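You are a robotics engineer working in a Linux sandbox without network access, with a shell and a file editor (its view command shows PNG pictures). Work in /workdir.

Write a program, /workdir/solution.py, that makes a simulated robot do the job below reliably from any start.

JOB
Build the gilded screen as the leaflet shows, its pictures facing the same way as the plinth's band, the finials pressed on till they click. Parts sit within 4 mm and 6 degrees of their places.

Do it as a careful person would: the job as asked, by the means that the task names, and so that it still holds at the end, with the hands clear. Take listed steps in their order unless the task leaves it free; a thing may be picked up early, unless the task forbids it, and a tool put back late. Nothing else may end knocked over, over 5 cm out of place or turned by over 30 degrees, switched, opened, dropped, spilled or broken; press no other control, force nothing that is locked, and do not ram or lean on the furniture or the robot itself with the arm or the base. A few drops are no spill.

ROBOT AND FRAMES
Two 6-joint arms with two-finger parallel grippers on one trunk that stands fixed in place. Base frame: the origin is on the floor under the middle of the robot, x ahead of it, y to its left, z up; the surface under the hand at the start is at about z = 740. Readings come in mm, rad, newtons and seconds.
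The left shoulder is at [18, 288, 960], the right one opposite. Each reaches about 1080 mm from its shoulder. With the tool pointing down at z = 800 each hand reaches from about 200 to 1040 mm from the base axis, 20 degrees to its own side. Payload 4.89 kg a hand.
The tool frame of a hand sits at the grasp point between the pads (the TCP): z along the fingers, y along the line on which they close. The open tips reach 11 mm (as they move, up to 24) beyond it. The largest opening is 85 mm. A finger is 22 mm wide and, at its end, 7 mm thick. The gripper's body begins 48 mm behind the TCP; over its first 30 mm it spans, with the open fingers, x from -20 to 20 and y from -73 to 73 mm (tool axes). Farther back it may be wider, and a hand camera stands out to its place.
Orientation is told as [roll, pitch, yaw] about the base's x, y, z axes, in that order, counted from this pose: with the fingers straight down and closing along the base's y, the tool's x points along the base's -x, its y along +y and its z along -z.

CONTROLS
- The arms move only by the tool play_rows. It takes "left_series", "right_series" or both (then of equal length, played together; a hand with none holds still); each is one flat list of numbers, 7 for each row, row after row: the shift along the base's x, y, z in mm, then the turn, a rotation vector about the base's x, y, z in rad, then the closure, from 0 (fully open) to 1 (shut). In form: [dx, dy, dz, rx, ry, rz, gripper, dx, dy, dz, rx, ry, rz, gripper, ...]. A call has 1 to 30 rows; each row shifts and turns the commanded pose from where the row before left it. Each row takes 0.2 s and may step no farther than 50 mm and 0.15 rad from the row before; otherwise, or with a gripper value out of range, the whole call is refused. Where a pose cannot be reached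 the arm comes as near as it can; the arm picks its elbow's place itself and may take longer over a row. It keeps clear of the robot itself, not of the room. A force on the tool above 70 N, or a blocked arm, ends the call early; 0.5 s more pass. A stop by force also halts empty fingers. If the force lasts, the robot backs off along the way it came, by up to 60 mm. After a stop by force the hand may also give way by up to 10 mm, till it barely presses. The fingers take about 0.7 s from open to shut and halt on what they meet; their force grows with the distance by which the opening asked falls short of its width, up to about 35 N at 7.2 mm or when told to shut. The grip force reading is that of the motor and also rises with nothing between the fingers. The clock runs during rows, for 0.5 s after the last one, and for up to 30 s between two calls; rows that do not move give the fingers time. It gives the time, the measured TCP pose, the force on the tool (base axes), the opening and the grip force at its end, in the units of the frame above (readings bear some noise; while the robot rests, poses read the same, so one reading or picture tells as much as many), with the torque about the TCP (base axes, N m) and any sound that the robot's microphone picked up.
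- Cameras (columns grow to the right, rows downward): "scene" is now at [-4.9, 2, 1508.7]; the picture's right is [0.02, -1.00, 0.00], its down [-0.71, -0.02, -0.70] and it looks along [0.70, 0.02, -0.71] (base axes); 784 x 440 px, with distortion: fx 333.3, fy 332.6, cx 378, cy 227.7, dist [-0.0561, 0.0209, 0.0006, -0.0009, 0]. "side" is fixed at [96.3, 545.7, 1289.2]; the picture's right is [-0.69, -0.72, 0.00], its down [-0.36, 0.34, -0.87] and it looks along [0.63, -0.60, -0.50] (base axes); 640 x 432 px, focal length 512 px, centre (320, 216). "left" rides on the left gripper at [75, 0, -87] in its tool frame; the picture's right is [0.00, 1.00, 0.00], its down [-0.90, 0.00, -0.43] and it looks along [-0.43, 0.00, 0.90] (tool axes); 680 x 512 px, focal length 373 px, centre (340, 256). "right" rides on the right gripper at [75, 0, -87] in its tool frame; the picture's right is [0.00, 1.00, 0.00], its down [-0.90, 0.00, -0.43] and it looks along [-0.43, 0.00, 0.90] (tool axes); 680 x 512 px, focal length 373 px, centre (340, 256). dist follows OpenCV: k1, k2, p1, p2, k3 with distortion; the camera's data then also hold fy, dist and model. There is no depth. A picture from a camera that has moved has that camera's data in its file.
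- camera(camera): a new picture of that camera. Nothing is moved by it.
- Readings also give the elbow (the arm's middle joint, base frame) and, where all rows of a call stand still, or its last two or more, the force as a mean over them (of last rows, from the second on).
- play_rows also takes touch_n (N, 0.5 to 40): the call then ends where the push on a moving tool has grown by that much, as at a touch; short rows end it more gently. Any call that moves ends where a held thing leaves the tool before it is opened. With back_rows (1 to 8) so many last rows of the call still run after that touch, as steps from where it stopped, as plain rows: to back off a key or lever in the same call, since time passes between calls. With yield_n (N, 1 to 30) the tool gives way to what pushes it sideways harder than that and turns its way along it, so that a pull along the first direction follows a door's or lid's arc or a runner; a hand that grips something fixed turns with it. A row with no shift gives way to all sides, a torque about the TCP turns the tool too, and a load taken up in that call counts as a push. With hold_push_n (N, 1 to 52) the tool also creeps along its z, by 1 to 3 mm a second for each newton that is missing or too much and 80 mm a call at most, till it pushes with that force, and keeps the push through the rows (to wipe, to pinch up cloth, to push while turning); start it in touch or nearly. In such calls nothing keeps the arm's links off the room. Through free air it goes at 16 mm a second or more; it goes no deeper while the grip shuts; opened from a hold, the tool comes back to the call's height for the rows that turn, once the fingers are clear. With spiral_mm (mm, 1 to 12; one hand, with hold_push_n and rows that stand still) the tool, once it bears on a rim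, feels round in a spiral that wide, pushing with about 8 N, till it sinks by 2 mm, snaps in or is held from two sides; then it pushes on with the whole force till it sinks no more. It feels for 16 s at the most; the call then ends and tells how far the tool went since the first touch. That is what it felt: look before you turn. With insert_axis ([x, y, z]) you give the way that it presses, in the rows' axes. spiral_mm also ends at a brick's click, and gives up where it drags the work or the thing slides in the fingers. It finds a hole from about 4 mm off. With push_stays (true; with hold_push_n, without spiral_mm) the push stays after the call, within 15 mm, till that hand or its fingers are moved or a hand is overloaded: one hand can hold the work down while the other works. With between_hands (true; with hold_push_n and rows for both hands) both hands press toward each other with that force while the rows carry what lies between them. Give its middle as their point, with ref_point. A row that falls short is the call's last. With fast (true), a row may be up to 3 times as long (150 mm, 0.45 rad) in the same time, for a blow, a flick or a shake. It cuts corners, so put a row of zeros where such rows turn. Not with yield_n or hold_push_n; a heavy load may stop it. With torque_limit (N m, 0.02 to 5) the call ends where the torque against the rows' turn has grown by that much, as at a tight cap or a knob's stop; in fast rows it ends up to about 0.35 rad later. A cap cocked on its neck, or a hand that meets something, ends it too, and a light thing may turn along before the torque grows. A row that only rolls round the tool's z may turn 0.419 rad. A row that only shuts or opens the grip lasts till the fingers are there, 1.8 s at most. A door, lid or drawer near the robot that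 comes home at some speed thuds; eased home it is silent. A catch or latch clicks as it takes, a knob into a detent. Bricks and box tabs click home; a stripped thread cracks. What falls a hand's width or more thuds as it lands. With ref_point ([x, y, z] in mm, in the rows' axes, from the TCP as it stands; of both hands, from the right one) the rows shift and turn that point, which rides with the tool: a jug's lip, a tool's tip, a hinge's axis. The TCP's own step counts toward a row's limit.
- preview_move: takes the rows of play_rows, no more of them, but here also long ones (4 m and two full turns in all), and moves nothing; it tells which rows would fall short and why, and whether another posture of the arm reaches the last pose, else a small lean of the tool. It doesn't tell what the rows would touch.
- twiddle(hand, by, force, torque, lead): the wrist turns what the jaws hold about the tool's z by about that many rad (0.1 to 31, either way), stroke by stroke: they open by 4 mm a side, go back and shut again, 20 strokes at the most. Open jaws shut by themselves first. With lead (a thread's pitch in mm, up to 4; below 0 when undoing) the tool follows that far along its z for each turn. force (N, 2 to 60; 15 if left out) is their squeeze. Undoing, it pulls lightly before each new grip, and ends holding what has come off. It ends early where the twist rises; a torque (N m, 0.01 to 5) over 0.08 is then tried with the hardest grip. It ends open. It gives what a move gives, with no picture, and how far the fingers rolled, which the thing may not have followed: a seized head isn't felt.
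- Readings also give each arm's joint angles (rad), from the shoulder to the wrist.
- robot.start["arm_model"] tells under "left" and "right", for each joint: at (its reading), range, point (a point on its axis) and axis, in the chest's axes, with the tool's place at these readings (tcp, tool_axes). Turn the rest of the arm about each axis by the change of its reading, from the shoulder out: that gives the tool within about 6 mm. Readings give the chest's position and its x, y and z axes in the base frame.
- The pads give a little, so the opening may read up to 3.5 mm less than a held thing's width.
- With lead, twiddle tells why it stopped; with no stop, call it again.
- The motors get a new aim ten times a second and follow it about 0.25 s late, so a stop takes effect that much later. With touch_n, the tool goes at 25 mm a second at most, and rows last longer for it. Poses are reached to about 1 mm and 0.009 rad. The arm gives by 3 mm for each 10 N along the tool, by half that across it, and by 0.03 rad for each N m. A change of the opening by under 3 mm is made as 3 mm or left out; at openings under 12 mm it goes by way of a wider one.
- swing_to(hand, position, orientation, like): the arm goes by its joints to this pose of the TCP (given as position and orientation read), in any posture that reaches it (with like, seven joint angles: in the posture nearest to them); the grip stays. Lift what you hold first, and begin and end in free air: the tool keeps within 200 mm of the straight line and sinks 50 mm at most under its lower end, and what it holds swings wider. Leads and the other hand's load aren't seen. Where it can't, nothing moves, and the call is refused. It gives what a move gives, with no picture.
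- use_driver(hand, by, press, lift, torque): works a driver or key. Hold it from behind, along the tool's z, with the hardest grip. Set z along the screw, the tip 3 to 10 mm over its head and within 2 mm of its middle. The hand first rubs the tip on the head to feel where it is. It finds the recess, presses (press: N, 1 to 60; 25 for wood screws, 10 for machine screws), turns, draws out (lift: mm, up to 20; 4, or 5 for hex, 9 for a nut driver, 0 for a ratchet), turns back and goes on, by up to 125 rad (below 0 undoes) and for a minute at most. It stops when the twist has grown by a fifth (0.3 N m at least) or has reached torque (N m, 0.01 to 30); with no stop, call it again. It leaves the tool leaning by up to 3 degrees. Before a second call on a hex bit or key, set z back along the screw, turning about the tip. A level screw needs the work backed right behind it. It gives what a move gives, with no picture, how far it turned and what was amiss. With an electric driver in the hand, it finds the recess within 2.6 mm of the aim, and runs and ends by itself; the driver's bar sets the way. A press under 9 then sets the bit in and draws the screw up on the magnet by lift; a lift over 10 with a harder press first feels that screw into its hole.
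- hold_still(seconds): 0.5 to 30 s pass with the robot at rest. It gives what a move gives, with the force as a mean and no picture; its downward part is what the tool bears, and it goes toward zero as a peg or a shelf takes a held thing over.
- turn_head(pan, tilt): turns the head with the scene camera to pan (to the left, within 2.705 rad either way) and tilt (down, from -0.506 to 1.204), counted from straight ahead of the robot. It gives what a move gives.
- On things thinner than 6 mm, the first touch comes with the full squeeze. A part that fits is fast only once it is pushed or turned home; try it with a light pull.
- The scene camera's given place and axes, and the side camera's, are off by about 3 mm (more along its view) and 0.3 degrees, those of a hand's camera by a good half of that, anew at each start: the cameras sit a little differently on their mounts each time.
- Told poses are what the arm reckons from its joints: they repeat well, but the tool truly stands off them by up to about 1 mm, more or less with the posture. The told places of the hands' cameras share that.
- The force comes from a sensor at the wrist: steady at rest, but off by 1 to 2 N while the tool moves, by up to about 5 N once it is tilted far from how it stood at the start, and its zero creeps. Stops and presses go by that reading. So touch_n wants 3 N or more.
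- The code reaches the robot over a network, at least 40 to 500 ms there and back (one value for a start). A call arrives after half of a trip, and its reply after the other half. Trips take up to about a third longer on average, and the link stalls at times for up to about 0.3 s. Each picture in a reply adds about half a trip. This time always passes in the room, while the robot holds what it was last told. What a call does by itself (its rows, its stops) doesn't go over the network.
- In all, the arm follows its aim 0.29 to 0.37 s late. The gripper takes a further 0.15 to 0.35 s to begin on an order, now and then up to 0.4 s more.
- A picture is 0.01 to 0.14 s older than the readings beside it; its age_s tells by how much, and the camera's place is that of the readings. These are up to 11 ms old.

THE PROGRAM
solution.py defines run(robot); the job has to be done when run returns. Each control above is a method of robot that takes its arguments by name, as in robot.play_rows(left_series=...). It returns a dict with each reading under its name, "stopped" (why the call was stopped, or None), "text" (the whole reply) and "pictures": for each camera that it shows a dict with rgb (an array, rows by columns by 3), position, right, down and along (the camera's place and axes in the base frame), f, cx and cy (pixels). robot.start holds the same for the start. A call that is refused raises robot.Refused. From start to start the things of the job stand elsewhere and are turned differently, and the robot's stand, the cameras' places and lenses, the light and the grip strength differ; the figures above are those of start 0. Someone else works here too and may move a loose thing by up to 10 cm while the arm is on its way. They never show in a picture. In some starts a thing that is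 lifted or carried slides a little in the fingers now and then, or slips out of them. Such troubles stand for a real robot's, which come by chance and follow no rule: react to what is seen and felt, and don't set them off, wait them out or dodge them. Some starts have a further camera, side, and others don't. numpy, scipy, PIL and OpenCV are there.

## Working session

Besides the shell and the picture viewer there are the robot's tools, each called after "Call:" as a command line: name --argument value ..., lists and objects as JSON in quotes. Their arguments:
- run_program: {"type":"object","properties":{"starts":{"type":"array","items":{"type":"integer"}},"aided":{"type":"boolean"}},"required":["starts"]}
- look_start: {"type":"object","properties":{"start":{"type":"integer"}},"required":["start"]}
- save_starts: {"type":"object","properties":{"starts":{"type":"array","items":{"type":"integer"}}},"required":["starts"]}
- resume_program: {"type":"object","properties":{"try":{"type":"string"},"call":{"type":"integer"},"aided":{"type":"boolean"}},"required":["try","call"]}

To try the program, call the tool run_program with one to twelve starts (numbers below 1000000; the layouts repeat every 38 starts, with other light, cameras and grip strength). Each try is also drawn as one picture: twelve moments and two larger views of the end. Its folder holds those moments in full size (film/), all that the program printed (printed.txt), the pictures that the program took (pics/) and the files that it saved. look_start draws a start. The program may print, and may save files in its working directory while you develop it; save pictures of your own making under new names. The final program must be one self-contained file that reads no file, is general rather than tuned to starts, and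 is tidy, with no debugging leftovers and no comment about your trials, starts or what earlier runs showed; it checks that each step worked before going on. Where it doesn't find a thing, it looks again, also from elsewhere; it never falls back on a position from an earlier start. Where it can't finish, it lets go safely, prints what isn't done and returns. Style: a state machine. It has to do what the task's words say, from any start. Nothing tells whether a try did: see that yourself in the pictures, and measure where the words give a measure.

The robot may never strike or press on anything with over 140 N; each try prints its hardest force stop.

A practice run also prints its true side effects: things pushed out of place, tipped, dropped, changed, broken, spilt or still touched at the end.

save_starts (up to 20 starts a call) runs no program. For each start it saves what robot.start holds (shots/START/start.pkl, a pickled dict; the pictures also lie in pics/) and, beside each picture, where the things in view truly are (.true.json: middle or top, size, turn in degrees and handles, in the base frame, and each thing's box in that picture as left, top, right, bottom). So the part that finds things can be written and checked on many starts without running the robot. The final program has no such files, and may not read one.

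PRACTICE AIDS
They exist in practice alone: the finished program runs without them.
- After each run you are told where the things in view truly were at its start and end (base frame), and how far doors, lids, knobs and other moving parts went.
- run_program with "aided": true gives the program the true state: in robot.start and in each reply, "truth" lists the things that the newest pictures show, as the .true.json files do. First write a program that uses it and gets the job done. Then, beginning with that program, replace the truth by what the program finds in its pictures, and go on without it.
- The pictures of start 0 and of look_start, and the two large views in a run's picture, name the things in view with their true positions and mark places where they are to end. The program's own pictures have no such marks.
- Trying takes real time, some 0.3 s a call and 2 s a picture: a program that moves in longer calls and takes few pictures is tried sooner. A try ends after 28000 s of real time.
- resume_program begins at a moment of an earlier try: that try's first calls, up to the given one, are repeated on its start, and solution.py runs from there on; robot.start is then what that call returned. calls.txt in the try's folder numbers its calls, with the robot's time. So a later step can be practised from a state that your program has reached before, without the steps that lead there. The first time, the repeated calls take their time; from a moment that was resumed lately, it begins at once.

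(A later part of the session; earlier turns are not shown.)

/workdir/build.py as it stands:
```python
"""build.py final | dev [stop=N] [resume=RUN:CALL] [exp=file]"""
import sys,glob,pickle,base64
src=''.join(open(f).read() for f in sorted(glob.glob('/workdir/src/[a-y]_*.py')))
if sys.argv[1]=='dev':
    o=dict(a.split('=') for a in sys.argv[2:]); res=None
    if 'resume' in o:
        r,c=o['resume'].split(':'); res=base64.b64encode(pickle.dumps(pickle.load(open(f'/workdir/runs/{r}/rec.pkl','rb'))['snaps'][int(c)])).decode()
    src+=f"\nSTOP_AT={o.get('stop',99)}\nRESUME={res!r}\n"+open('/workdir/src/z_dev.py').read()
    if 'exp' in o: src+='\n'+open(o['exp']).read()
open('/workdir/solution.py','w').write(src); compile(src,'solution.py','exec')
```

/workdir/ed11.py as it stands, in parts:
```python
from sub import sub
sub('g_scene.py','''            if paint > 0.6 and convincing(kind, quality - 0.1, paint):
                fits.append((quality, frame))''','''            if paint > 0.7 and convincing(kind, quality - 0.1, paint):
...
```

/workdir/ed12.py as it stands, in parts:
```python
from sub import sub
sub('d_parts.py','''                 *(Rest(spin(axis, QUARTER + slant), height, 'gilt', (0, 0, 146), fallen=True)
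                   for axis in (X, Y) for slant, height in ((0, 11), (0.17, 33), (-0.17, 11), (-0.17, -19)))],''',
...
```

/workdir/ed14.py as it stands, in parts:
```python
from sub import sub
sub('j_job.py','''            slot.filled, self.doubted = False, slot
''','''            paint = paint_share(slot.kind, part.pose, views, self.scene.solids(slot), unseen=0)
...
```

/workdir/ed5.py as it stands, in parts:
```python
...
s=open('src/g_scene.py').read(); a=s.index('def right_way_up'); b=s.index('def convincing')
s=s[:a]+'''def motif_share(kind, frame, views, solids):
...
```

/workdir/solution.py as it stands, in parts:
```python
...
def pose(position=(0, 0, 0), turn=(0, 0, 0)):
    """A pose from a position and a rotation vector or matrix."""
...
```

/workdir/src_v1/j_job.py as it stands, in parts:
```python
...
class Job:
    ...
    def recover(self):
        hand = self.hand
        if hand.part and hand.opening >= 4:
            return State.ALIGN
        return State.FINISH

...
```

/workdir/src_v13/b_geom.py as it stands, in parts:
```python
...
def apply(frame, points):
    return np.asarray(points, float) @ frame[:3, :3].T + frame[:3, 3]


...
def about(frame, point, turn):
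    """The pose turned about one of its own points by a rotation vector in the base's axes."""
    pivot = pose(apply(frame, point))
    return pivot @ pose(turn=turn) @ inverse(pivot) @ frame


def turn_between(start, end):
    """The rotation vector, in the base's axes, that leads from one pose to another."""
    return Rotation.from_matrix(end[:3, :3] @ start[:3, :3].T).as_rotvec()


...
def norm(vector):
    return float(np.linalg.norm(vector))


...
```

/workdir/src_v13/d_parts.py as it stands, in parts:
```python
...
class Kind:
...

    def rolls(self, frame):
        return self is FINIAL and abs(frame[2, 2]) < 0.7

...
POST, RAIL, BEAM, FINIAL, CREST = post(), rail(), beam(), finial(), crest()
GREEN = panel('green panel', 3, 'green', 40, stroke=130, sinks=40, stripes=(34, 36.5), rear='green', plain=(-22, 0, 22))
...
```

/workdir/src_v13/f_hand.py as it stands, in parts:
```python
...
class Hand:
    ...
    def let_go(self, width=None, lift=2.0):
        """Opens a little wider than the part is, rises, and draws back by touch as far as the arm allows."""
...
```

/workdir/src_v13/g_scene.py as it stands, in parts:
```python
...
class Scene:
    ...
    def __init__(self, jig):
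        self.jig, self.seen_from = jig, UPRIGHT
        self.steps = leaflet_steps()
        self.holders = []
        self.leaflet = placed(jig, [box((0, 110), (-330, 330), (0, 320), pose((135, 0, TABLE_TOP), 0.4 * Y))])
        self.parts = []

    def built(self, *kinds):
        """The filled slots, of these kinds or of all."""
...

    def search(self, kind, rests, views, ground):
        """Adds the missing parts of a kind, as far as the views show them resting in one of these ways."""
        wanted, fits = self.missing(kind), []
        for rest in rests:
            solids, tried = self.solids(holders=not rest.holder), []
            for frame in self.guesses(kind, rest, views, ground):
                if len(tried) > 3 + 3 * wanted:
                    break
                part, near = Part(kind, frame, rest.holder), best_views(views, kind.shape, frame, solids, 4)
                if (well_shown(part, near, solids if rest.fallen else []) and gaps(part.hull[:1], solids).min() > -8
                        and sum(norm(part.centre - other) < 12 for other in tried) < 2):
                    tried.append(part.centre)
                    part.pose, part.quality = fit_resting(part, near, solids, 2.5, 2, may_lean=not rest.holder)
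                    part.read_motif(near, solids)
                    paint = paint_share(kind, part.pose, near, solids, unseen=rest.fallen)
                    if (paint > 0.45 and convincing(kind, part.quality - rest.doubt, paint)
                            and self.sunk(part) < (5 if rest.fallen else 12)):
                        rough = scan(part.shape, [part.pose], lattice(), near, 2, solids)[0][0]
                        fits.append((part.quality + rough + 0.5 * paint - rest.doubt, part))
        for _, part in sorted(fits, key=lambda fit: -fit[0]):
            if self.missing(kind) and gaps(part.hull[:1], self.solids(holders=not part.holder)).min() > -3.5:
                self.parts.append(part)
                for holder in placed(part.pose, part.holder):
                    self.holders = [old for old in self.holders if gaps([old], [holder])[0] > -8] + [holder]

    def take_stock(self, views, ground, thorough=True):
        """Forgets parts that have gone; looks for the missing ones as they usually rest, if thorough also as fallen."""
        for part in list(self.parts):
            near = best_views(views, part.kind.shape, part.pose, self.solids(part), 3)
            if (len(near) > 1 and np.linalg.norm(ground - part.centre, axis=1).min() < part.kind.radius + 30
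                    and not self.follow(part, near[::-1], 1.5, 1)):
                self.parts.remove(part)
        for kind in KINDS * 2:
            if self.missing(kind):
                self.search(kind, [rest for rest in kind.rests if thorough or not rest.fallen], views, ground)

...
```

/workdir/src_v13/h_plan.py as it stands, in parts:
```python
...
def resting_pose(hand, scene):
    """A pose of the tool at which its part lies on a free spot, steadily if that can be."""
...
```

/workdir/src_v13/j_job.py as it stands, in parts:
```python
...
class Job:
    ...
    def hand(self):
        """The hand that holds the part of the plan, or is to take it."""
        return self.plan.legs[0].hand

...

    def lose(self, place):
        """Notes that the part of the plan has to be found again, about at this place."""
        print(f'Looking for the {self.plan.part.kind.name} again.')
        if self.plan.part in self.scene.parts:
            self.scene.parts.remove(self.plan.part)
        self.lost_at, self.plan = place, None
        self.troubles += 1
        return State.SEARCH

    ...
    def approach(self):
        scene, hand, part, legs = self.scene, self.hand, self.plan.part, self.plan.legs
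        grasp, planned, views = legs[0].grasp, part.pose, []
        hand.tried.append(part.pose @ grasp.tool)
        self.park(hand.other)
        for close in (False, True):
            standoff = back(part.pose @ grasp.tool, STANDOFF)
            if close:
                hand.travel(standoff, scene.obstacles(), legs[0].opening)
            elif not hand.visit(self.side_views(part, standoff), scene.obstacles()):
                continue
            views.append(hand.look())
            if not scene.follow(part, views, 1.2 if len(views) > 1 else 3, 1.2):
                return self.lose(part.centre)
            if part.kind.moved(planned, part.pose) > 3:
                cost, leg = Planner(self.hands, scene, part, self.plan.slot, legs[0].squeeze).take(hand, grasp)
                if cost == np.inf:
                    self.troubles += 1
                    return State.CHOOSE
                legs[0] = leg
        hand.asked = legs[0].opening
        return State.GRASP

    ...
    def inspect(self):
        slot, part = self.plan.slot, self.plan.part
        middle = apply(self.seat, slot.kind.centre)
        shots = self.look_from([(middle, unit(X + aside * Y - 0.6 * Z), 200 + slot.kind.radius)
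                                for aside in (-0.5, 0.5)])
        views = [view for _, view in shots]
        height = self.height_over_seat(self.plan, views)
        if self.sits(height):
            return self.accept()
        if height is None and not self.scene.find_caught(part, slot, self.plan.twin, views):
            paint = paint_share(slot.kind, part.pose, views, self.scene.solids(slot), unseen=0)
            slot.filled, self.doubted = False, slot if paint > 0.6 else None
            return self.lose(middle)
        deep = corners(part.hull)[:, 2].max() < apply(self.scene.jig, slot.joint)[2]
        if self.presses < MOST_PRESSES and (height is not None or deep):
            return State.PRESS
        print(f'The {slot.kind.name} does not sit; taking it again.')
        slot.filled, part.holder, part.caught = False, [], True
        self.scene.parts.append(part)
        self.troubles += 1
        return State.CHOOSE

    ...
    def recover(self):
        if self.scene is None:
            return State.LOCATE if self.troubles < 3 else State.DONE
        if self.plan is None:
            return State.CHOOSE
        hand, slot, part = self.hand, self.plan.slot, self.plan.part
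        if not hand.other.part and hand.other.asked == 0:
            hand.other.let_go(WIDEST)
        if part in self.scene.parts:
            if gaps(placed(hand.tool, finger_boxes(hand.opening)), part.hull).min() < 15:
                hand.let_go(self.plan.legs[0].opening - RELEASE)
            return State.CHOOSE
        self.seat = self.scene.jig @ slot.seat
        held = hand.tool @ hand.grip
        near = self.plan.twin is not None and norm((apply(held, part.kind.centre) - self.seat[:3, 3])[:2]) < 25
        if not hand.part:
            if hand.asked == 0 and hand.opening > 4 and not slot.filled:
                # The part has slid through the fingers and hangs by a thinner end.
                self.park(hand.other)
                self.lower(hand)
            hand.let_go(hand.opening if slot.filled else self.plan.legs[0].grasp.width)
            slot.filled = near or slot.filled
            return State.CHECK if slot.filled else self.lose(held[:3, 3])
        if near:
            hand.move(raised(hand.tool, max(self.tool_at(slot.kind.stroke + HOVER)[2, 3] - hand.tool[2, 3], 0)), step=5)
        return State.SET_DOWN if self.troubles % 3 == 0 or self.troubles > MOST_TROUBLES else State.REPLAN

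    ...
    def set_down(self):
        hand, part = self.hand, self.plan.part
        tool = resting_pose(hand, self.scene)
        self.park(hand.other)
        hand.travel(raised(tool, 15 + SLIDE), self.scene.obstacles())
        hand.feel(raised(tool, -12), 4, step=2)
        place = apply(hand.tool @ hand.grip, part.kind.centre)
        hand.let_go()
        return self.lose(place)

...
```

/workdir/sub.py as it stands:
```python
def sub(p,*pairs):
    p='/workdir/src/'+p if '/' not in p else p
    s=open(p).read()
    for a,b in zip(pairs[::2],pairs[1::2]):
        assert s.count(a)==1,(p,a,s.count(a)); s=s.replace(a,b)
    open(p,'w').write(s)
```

```bash
cd /workdir && cat > e.py <<'E'
from sub import sub
sub('d_parts.py', '''    def rolls(self, frame):
''', '''    def as_before(self, frame, before):
        """Of the poses in which a part with two like faces looks the same, the nearest to an earlier one."""
        axes = frame[:3, :3].T if self is GREEN else [frame[:3, 2]] if self is CREST else []
        frames = [frame] + [about(frame, self.centre, np.pi * axis) for axis in axes]
        return min(frames, key=lambda other: norm(turn_between(before, other)))

    def rolls(self, frame):
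''')
sub('g_scene.py', '''        self.parts = []

''', '''        self.parts, self.last_poses = [], {}

''', '''    def search(self, kind, rests, views, ground):
''', '''    def forget(self, part):
        """Strikes a part off the list, but notes how it was turned."""
        self.parts = [other for other in self.parts if other is not part]
        self.last_poses[part.kind] = part.pose

    def search(self, kind, rests, views, ground):
''', '''                self.parts.append(part)
                for holder''', '''                self.parts.append(part)
                if not part.holder:
                    part.pose = kind.as_before(part.pose, self.last_poses.get(kind, part.pose))
                for holder''', '''near[::-1], 1.5, 1)):
                self.parts.remove(part)''', '''near[::-1], 1.5, 1)):
                self.forget(part)''')
sub('j_job.py', '''    def lose(self, place):
        """Notes that the part of the plan has to be found again, about at this place."""
        print(f'Looking for the {self.plan.part.kind.name} again.')
        if self.plan.part in self.scene.parts:
            self.scene.parts.remove(self.plan.part)
        self.lost_at, self.plan = place, None
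''', '''    def lose(self, frame):
        """Notes that the part of the plan, last known at this pose, has to be found again."""
        part = self.plan.part
        print(f'Looking for the {part.kind.name} again.')
        part.pose = frame
        self.scene.forget(part)
        self.lost_at, self.plan = part.centre, None
''', 'return self.lose(part.centre)', 'return self.lose(part.pose)',
'return self.lose(middle)', 'return self.lose(self.seat @ self.plan.twin)',
'self.lose(held[:3, 3])', 'self.lose(held)',
'''        place = apply(hand.tool @ hand.grip, part.kind.centre)
        hand.let_go()
        return self.lose(place)''', '''        held = hand.tool @ hand.grip
        hand.let_go()
        return self.lose(held)''',
'''        hand, part = self.hand, self.plan.part
        tool = resting_pose(hand, self.scene)''', '''        hand = self.hand
        tool = resting_pose(hand, self.scene)''')
E
cat sub.py; PYTHONPATH=. python e.py && diff -r src src_v13; awk 'length>120' src/[a-y]*.py; grep -n "def turn_between" -A4 src/b_geom.py; grep -n "def about" -A4 src/b_geom.py; cat src/f_hand.py
```

```text
def sub(p,*pairs):
    p='/workdir/src/'+p if '/' not in p else p
    s=open(p).read()
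    for a,b in zip(pairs[::2],pairs[1::2]):
        assert s.count(a)==1,(p,a,s.count(a)); s=s.replace(a,b)
    open(p,'w').write(s)
diff -r src/d_parts.py src_v13/d_parts.py
103,108d102
<     def as_before(self, frame, before):
<         """Of the poses in which a part with two like faces looks the same, the nearest to an earlier one."""
<         axes = frame[:3, :3].T if self is GREEN else [frame[:3, 2]] if self is CREST else []
<         frames = [frame] + [about(frame, self.centre, np.pi * axis) for axis in axes]
<         return min(frames, key=lambda other: norm(turn_between(before, other)))
< 
diff -r src/g_scene.py src_v13/g_scene.py
258c258
<         self.parts, self.last_poses = [], {}
---
>         self.parts = []
387,391d386
<     def forget(self, part):
<         """Strikes a part off the list, but notes how it was turned."""
<         self.parts = [other for other in self.parts if other is not part]
<         self.last_poses[part.kind] = part.pose
< 
414,415d408
<                 if not part.holder:
<                     part.pose = kind.as_before(part.pose, self.last_poses.get(kind, part.pose))
425c418
<                 self.forget(part)
---
>                 self.parts.remove(part)
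diff -r src/j_job.py src_v13/j_job.py
153,159c153,158
<     def lose(self, frame):
<         """Notes that the part of the plan, last known at this pose, has to be found again."""
<         part = self.plan.part
<         print(f'Looking for the {part.kind.name} again.')
<         part.pose = frame
<         self.scene.forget(part)
<         self.lost_at, self.plan = part.centre, None
---
>     def lose(self, place):
>         """Notes that the part of the plan has to be found again, about at this place."""
>         print(f'Looking for the {self.plan.part.kind.name} again.')
>         if self.plan.part in self.scene.parts:
>             self.scene.parts.remove(self.plan.part)
>         self.lost_at, self.plan = place, None
199c198
<                 return self.lose(part.pose)
---
>                 return self.lose(part.centre)
399c398
<             return self.lose(self.seat @ self.plan.twin)
---
>             return self.lose(middle)
467c466
<             return State.CHECK if slot.filled else self.lose(held)
---
>             return State.CHECK if slot.filled else self.lose(held[:3, 3])
477c476
<         hand = self.hand
---
>         hand, part = self.hand, self.plan.part
482c481
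<         held = hand.tool @ hand.grip
---
>         place = apply(hand.tool @ hand.grip, part.kind.centre)
484c483
<         return self.lose(held)
---
>         return self.lose(place)
40:def turn_between(start, end):
41-    """The rotation vector, in the base's axes, that leads from one pose to another."""
42-    return Rotation.from_matrix(end[:3, :3] @ start[:3, :3].T).as_rotvec()
43-
44-
34:def about(frame, point, turn):
35-    """The pose turned about one of its own points by a rotation vector in the base's axes."""
36-    pivot = pose(apply(frame, point))
37-    return pivot @ pose(turn=turn) @ inverse(pivot) @ frame
38-


# ------------------------------------------------------------------ moving a hand

# The clearance kept by each box of a hand: palm, fingers, wrist with camera, arm.
MARGINS = np.array([4] + [0.8, 2, 3, 3] * 2 + [4] * 3 + [15] * 5)
# How far a hand stands back before it takes a part, how far once it is clear, and how much it opens to let go.
STANDOFF, CLEAR, RELEASE = 35.0, 70.0, 9.0
# How far from the tool's axis a camera has its target, clear of the fingers.
AIM = 0.25
SIGHTS = np.array([heading(turn) * np.cos(dip) - Z * np.sin(dip)
                   for dip in (0.3, 0.55, 0.75, 0.98, 1.2, 1.45) for turn in np.arange(24) * np.pi / 12])
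# The room that is left under a carried part, which may slide down between the pads.
SLIDE = 20.0
# How near the two grippers may come to each other.
HAND_GAP = 5.0
# The motors' aim moves in whole mm and in turns of this size.
TURN_STEP = np.radians(0.5)


class Trouble(Exception):
    """A step did not go as planned; the job looks again and makes a new plan."""


def back(tool, distance):
    return tool @ pose(-distance * Z)


def raised(frame, height):
    return shifted(frame, height * Z)


def apart(first, second):
    """How far two poses are from each other, with a turn counted as a way."""
    return norm(first[:3, 3] - second[:3, 3]) + 100 * norm(turn_between(first, second))


def on_grid(start, goal):
    """The pose nearest to a goal that whole steps of the motors' aim lead to."""
    turn = np.round(turn_between(start, goal) / TURN_STEP) * TURN_STEP
    return pose(start[:3, 3] + np.round(goal[:3, 3] - start[:3, 3]), pose(turn=turn)[:3, :3] @ start[:3, :3])


class Link:
    """Calls the robot's controls and keeps its newest readings."""

    def __init__(self, robot):
        self.robot = robot
        self.readings = dict(robot.start)
        self.heard, self.popped = [], False

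    def call(self, control, **arguments):
        try:
            reply = getattr(self.robot, control)(**arguments)
        except self.robot.Refused as refusal:
            raise Trouble(f'{control} was refused: {refusal}') from refusal
        self.readings.update(reply)
        self.heard.append(str(reply.get('heard')))
        self.popped |= 'pop' in self.heard[-1]
        return reply

    def clicked(self):
        return any('snap' in sound or 'click' in sound for sound in self.heard)


class Hand:
    """One arm with its gripper, its camera and the part that it holds."""

    def __init__(self, side, link):
        self.side, self.link = side, link
        start = link.readings
        self.arm = Arm(np.add(start['arm_model'][side]['point'][0], start['chest position']))
        self.home = facing((440, np.sign(self.arm.base[1]) * 590, 1100), -Z, Y)
        self.parked = self.boxes(self.home, WIDEST)
        self.asked = WIDEST
        self.tried = []
        self.correction, self.neutral = np.eye(4), NEUTRAL
        self.part, self.grip, self.bite = None, None, 0
        self.by_touch = False
        self.other = None

    def reading(self, name):
        return np.array(self.link.readings[f'{self.side}_{name}'], float)

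    @property
    def tool(self):
        turn = Rotation.from_euler('xyz', self.reading('orientation')).as_matrix()
        return pose(self.reading('position'), turn * (-1, 1, -1))

    @property
    def opening(self):
        return float(np.clip(self.reading('width'), 0, WIDEST))

    def boxes(self, tool, opening):
        return gripper_boxes(tool, opening) + self.arm.boxes(tool)

    def load(self, tool):
        return placed(tool @ self.grip, self.part.kind.shape.hull) if self.part else []

    def body(self):
        """Boxes round the arm and its load as they stand."""
        return self.boxes(self.tool, self.opening) + self.load(self.tool)

    def room(self, tool, opening, obstacles):
        """About how many mm the hand has to spare at a pose; below 0 where it can't stand.

        The other arm's home is always kept free.
        """
        spare = self.arm.spare(tool)
        if spare < 0:
            return spare
        return min(spare / 2, (gaps(self.boxes(tool, opening), obstacles + self.other.parked) - MARGINS).min())

    def stretch(self, tool):
        """The cost of a pose near the end of the arm's reach; it has to be reached from above, too."""
        spare = self.arm.spare(raised(tool, 30))
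        return 1.5 * max(1 - spare / 30, 0) if spare >= 0 else np.inf

    def wariness(self, tool):
        """The cost of a grasp for being like those that this hand has tried in vain."""
        return sum(2.5 * np.exp(-apart(tool, tried) / 60) for tried in self.tried)

    def least_room(self, tools, opening, obstacles):
        least = np.inf
        for tool in tools:
            least = min(least, self.room(tool, opening, obstacles))
            if least < 0:
                break
        return least

    def calibrate(self):
        """Finds how the camera sits off its told place, from the open finger pads in its picture."""
        view, pads, tool = View(self.picture()), pad_marks(self.opening), self.tool
        right, down, along = view.told[:3, :3].T
        found = scan(pads, [tool], lattice((right, 6, 0.5), (down, 6, 0.5), (along, 9, 1)), [view], 0.27)[0][1]
        rough = pose(view.told[:3, :3].T @ (tool[:3, 3] - found[:3, 3]))
        change, _ = adjust([(view, pads, (), lambda x: inverse(view.told @ rough @ nudge(x)) @ tool)],
                           [3, 3, 3, 0.002, 0.002, 0.002], (3, 3, 2, 2, 1.5, 1.5))
        self.correction = rough @ nudge(change)

    def picture(self):
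        return self.link.call('camera', camera=self.side)['pictures'][self.side]

    def look(self):
        blockers = self.other.boxes(self.other.tool, self.other.opening)
        return View(self.picture(), self.correction, placed(self.tool, finger_boxes(self.opening)),
                    blockers, self.neutral)

    def play(self, poses, **options):
        """Moves through poses, one to a row, and comes to rest; returns the last reply."""
        poses = [self.tool] + poses + (poses[-1:] or [self.tool])
        rows = [[*(b[:3, 3] - a[:3, 3]), *turn_between(a, b), 1 - self.asked / WIDEST]
                for a, b in zip(poses, poses[1:])]
        for batch in np.array_split(rows, 1 + (len(rows) - 1) // 30):
            reply = self.link.call('play_rows', **{f'{self.side}_series': batch.ravel().tolist()}, **options)
            if self.part and (self.opening < self.bite - 4.5 or 'left the tool' in str(reply['stopped'])):
                name, self.part = self.part.kind.name, None
                raise Trouble(f'the {name} slipped out of the {self.side} hand')
            if reply['stopped']:
                break
        return reply

    def move(self, *goals, step=40.0, **options):
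        """Goes straight from goal to goal through free air."""
        for goal in goals:
            reply = self.play(self.arm.path(self.tool, on_grid(self.tool, goal), step), **options)
            if reply['stopped'] or apart(self.tool, goal) > 15:
                self.by_touch = True
                self.give_up(goal, reply)
                raise Trouble(f'the {self.side} hand fell short of its goal')

    def give_up(self, goal, reply):
        """Returns how many mm a move fell short; the motors are kept from pushing on toward its goal."""
        short = self.tool[:3, 3] - goal[:3, 3]
        if norm(short) > 3 and not reply['stopped']:
            self.play(self.arm.path(self.tool, shifted(self.tool, short), 10))
        return norm(short)

    def aim(self, goal):
        """Brings the sole of the held part to where a goal has it, leaning a little if that helps."""
        sole = apply(self.grip, self.part.kind.sole)

        def offsets(tool):
            return apply(goal, sole) - apply(tool, sole)

        def miss(tool):
            return np.linalg.norm(offsets(tool) * (1, 1, 0.2), axis=1).max() + 15 * norm(turn_between(tool, goal))

        for _ in range(3):
            leans = lattice((X, TURN_STEP, TURN_STEP), (Y, TURN_STEP, TURN_STEP))
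            turned = [pose(turn=lean) @ on_grid(self.tool, goal) for lean in leans]
            best = min((on_grid(self.tool, shifted(tool, offsets(tool).mean(0))) for tool in turned), key=miss)
            if miss(self.tool) < miss(best) + 0.3:
                break
            self.move(best, step=4, touch_n=8)

    def feel(self, goal, force, step=4.0):
        """Goes toward a pose till the push has grown by force; returns how many mm are left."""
        way = self.arm.path(self.tool, on_grid(self.tool, goal), step, 0.04)
        return self.give_up(goal, self.play(way, touch_n=force))

    def open_to(self, opening):
        self.asked = float(np.clip(opening, 0, WIDEST))
        self.play([self.tool])

    def seize(self, part, grasp):
        """Moves in on a part by touch and shuts the fingers on it."""
        tool = part.pose @ grasp.tool
        self.move(back(tool, STANDOFF), step=8)
        if self.feel(tool, 5, step=3) > 2.5:
            raise Trouble(f'the fingers met something beside the {part.kind.name}')
        self.open_to(0)
        if abs(self.opening - grasp.width) > 3.5:
            raise Trouble(f'the fingers closed to {self.opening:.0f} mm instead of {grasp.width:.0f} mm')
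        self.part, self.grip, self.bite = part, inverse(grasp.tool), self.opening

    def regrip(self, held):
        """Notes the pose at which the held part is seen; how a finial is rolled doesn't matter."""
        if self.part.kind is FINIAL:
            held = facing(held[:3, 3], held[:3, 2], (self.tool @ self.grip)[:3, 1])
        self.grip = inverse(self.tool) @ held
        return held

    def let_go(self, width=None, lift=2.0):
        """Opens a little wider than the part is, rises, and draws back by touch as far as the arm allows."""
        self.part = None
        self.open_to((width or self.opening) + RELEASE)
        way = (back(raised(self.tool, lift), far) for far in np.linspace(0, CLEAR, 15))
        way = list(itertools.takewhile(lambda tool: self.arm.spare(tool) > -10, way))
        if self.play(way[:1] + way, touch_n=8)['stopped']:
            raise Trouble(f'the {self.side} hand caught on something as it drew back')

    def goes(self, goal, obstacles, roomy=False):
        """Goes to a pose round the obstacles and the other arm; tells whether there was a way.

        A narrow way, if one is allowed, is gone slowly and by touch; so is any way after a mishap.
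        """
        if apart(self.tool, goal) < 1:
            return True
        if self.room(goal, self.opening, self.other.body()) < 0:
            return False
        router = Router(self, goal, obstacles + self.other.body())
        chain = router.plain(0.1)
        if chain and not self.by_touch:
            self.move(*chain)
        elif chain or not roomy:
            chain = chain or router.plain(0.02) or router.winding(0.02) or router.plain(0) or router.winding(0)
            self.move(*chain or [], step=15, touch_n=12)
        return bool(chain)

    def spread(self, opening, obstacles):
        """Sets the empty fingers to an opening, at the nearest place where they have room for that."""
        if abs(opening - self.asked) < 1:
            return
        widths, others = np.linspace(self.opening, opening, 4), obstacles + self.other.body()
        places = (self.tool, back(self.tool, 50), raised(self.tool, 80), raised(self.tool, 160))
        self.travel(next((place for place in places if all(self.room(place, width, others) > 2 for width in widths)),
                         self.home), obstacles)
        self.open_to(opening)

    def travel(self, goal, obstacles, opening=None):
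        """Goes to a pose round the obstacles, with an opening; the other arm makes way where it has to."""
        if opening is not None:
            self.spread(opening, obstacles)
        if not self.goes(goal, obstacles):
            if self.other.part or apart(self.other.tool, self.other.home) < 20:
                raise Trouble(f'no free way for the {self.side} hand')
            if not (self.other.goes(self.other.home, obstacles) and self.goes(goal, obstacles)):
                raise Trouble(f'the other arm bars the way of the {self.side} hand')

    def viewpoints(self, target, distance, obstacles, cost, like):
        """Free poses that show a target from different sides, as (cost, pose), the best first.

        cost(eye) rates a place of the camera; the wrist is turned much as in the pose like.
        """
        eyes = target - distance * SIGHTS
        prices, waiting, given = [cost(eye) for eye in eyes], [], []
        for index in np.argsort(prices):
            waiting.sort(key=lambda entry: entry[0])
            while waiting and waiting[0][0] <= prices[index]:
                total, tool = waiting.pop(0)
                if (all(apart(tool, other) > 100 for other in given)
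                        and all(self.room(tool, opening, obstacles) > 12 for opening in (WIDEST, 40))):
                    given.append(tool)
                    yield total, tool
            level = facing(eyes[index], SIGHTS[index], np.cross(Z, SIGHTS[index]))
            for roll in np.arange(8) * np.pi / 4:
                tool = level @ spin(Z, roll) @ spin(Y, AIM) @ pose(-CAMERA)
                waiting.append((prices[index] + 0.1 * abs(self.arm.twist(tool) - self.arm.twist(like)), tool))

    def visit(self, viewpoints, obstacles):
        """Goes with open fingers to the first of some viewpoints that it can get to; tells whether it did."""
        self.spread(WIDEST, obstacles)
        return any(self.goes(tool, obstacles, roomy=True) for _, tool in itertools.islice(viewpoints, 4))


class Router:
    """Finds a chain of straight moves that takes a hand to a goal.

    The way keeps 10 mm clear; near an end that has less, the clearance grows by widening for each mm.
    """

    def __init__(self, hand, goal, obstacles):
        self.hand, self.obstacles, self.known = hand, obstacles, {}
        self.start, self.goal, self.opening = hand.tool, goal, hand.opening
        self.ends = [(tool, min(self.room(tool), 2) - 1) for tool in (self.start, goal)]

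    def room(self, tool):
        room = self.hand.room(tool, self.opening, self.obstacles)
        load = self.hand.load(tool) + self.hand.load(raised(tool, -SLIDE))
        return min(room, gaps(load, self.obstacles).min()) if load else room

    def is_free(self, first, second, widening):
        key = first.tobytes(), second.tobytes(), widening
            self.known[key] = all(
                self.room(tool) >= min([10] + [least + widening * apart(tool, end) for end, least in self.ends])
                for tool in self.hand.arm.path(first, second, 15, 0.07))

    def escapes(self, tool, widening):
        """Short chains that lead from a pose toward free air."""
        homeward = unit((self.hand.arm.base - tool[:3, 3]) * (1, 1, 0))
        chains = [[tool]]
        for way in (Z, -tool[:3, 2], unit(Z + homeward), unit(Z - X)):
            steps = (shifted(tool, far * way) for far in (40, 90, 150, 220))
            chains += [[tool, step] for step in
                       itertools.takewhile(lambda step: self.is_free(tool, step, widening), steps)]
        return chains

    def plain(self, widening):
        """The shortest free chain by way of escapes and a place in mid-air, or None."""
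        halfway = self.hand.arm.path(self.start, self.goal, 20)
        halfway = halfway[len(halfway) // 2]
        middles = [[], [self.hand.home]] + [[pose((x, halfway[1, 3], z), halfway[:3, :3])]
                                            for x, z in ((480, 1000), (480, 1120), (620, 1080))]
        chains = [out + middle + into[::-1] for out, middle, into in itertools.product(
            self.escapes(self.start, widening), middles, self.escapes(self.goal, widening))]
        chains.sort(key=lambda chain: sum(30 + apart(a, b) for a, b in zip(chain, chain[1:])))
        return next((chain[1:] for chain in chains
                     if all(self.is_free(a, b, widening) for a, b in zip(chain, chain[1:]))), None)

    def winding(self, widening):
        """A free chain found by growing random branches from both ends till they meet, or None."""
        chance, trees = np.random.default_rng(0), ([[self.start]], [[self.goal]])
        for turn in range(600):
            own, other = trees[turn % 2], trees[1 - turn % 2]
            chain = max((own[index] for index in chance.integers(len(own), size=3)), key=lambda chain: chain[-1][2, 3])
            size = chance.uniform(0.2, 1)
            step = shifted(chain[-1], size * chance.normal((0, 0, 40), 30)) @ pose(turn=size * chance.normal(0, 0.2, 3))
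            if self.is_free(chain[-1], step, widening):
                own.append(chain + [step])
                nearest = min(other, key=lambda rival: apart(rival[-1], step))
                if self.is_free(step, nearest[-1], widening):
                    return (own[-1] + nearest[::-1] if turn % 2 == 0 else nearest + own[-1][::-1])[1:]
        return None
```

```bash
cd /workdir && python build.py final && python -c "
import solution as s, numpy as np
f=s.pose((10,20,5),np.array([0,0,3.0])); b=s.pose((10,20,5),np.array([0,0,0.1]))
for k in (s.GREEN,s.CREST,s.LILY,s.FINIAL): g=k.as_before(f,b); print(k.name,s.turn_between(b,g).round(2),(s.apply(g,k.centre)-s.apply(f,k.centre)).round(3))
" && md5sum solution.py && cp solution.py final_v14.py && rm -rf src_v14 && cp -r src src_v14
```

```text
green panel [ 0.    0.   -0.24] [-0.  0.  0.]
crest [ 0.    0.   -0.24] [-0.  0.  0.]
lily panel [0.  0.  2.9] [0. 0. 0.]
finial [0.  0.  2.9] [0. 0. 0.]
44b6d6d5661b30f04741eeec2cae6c05  solution.py
```

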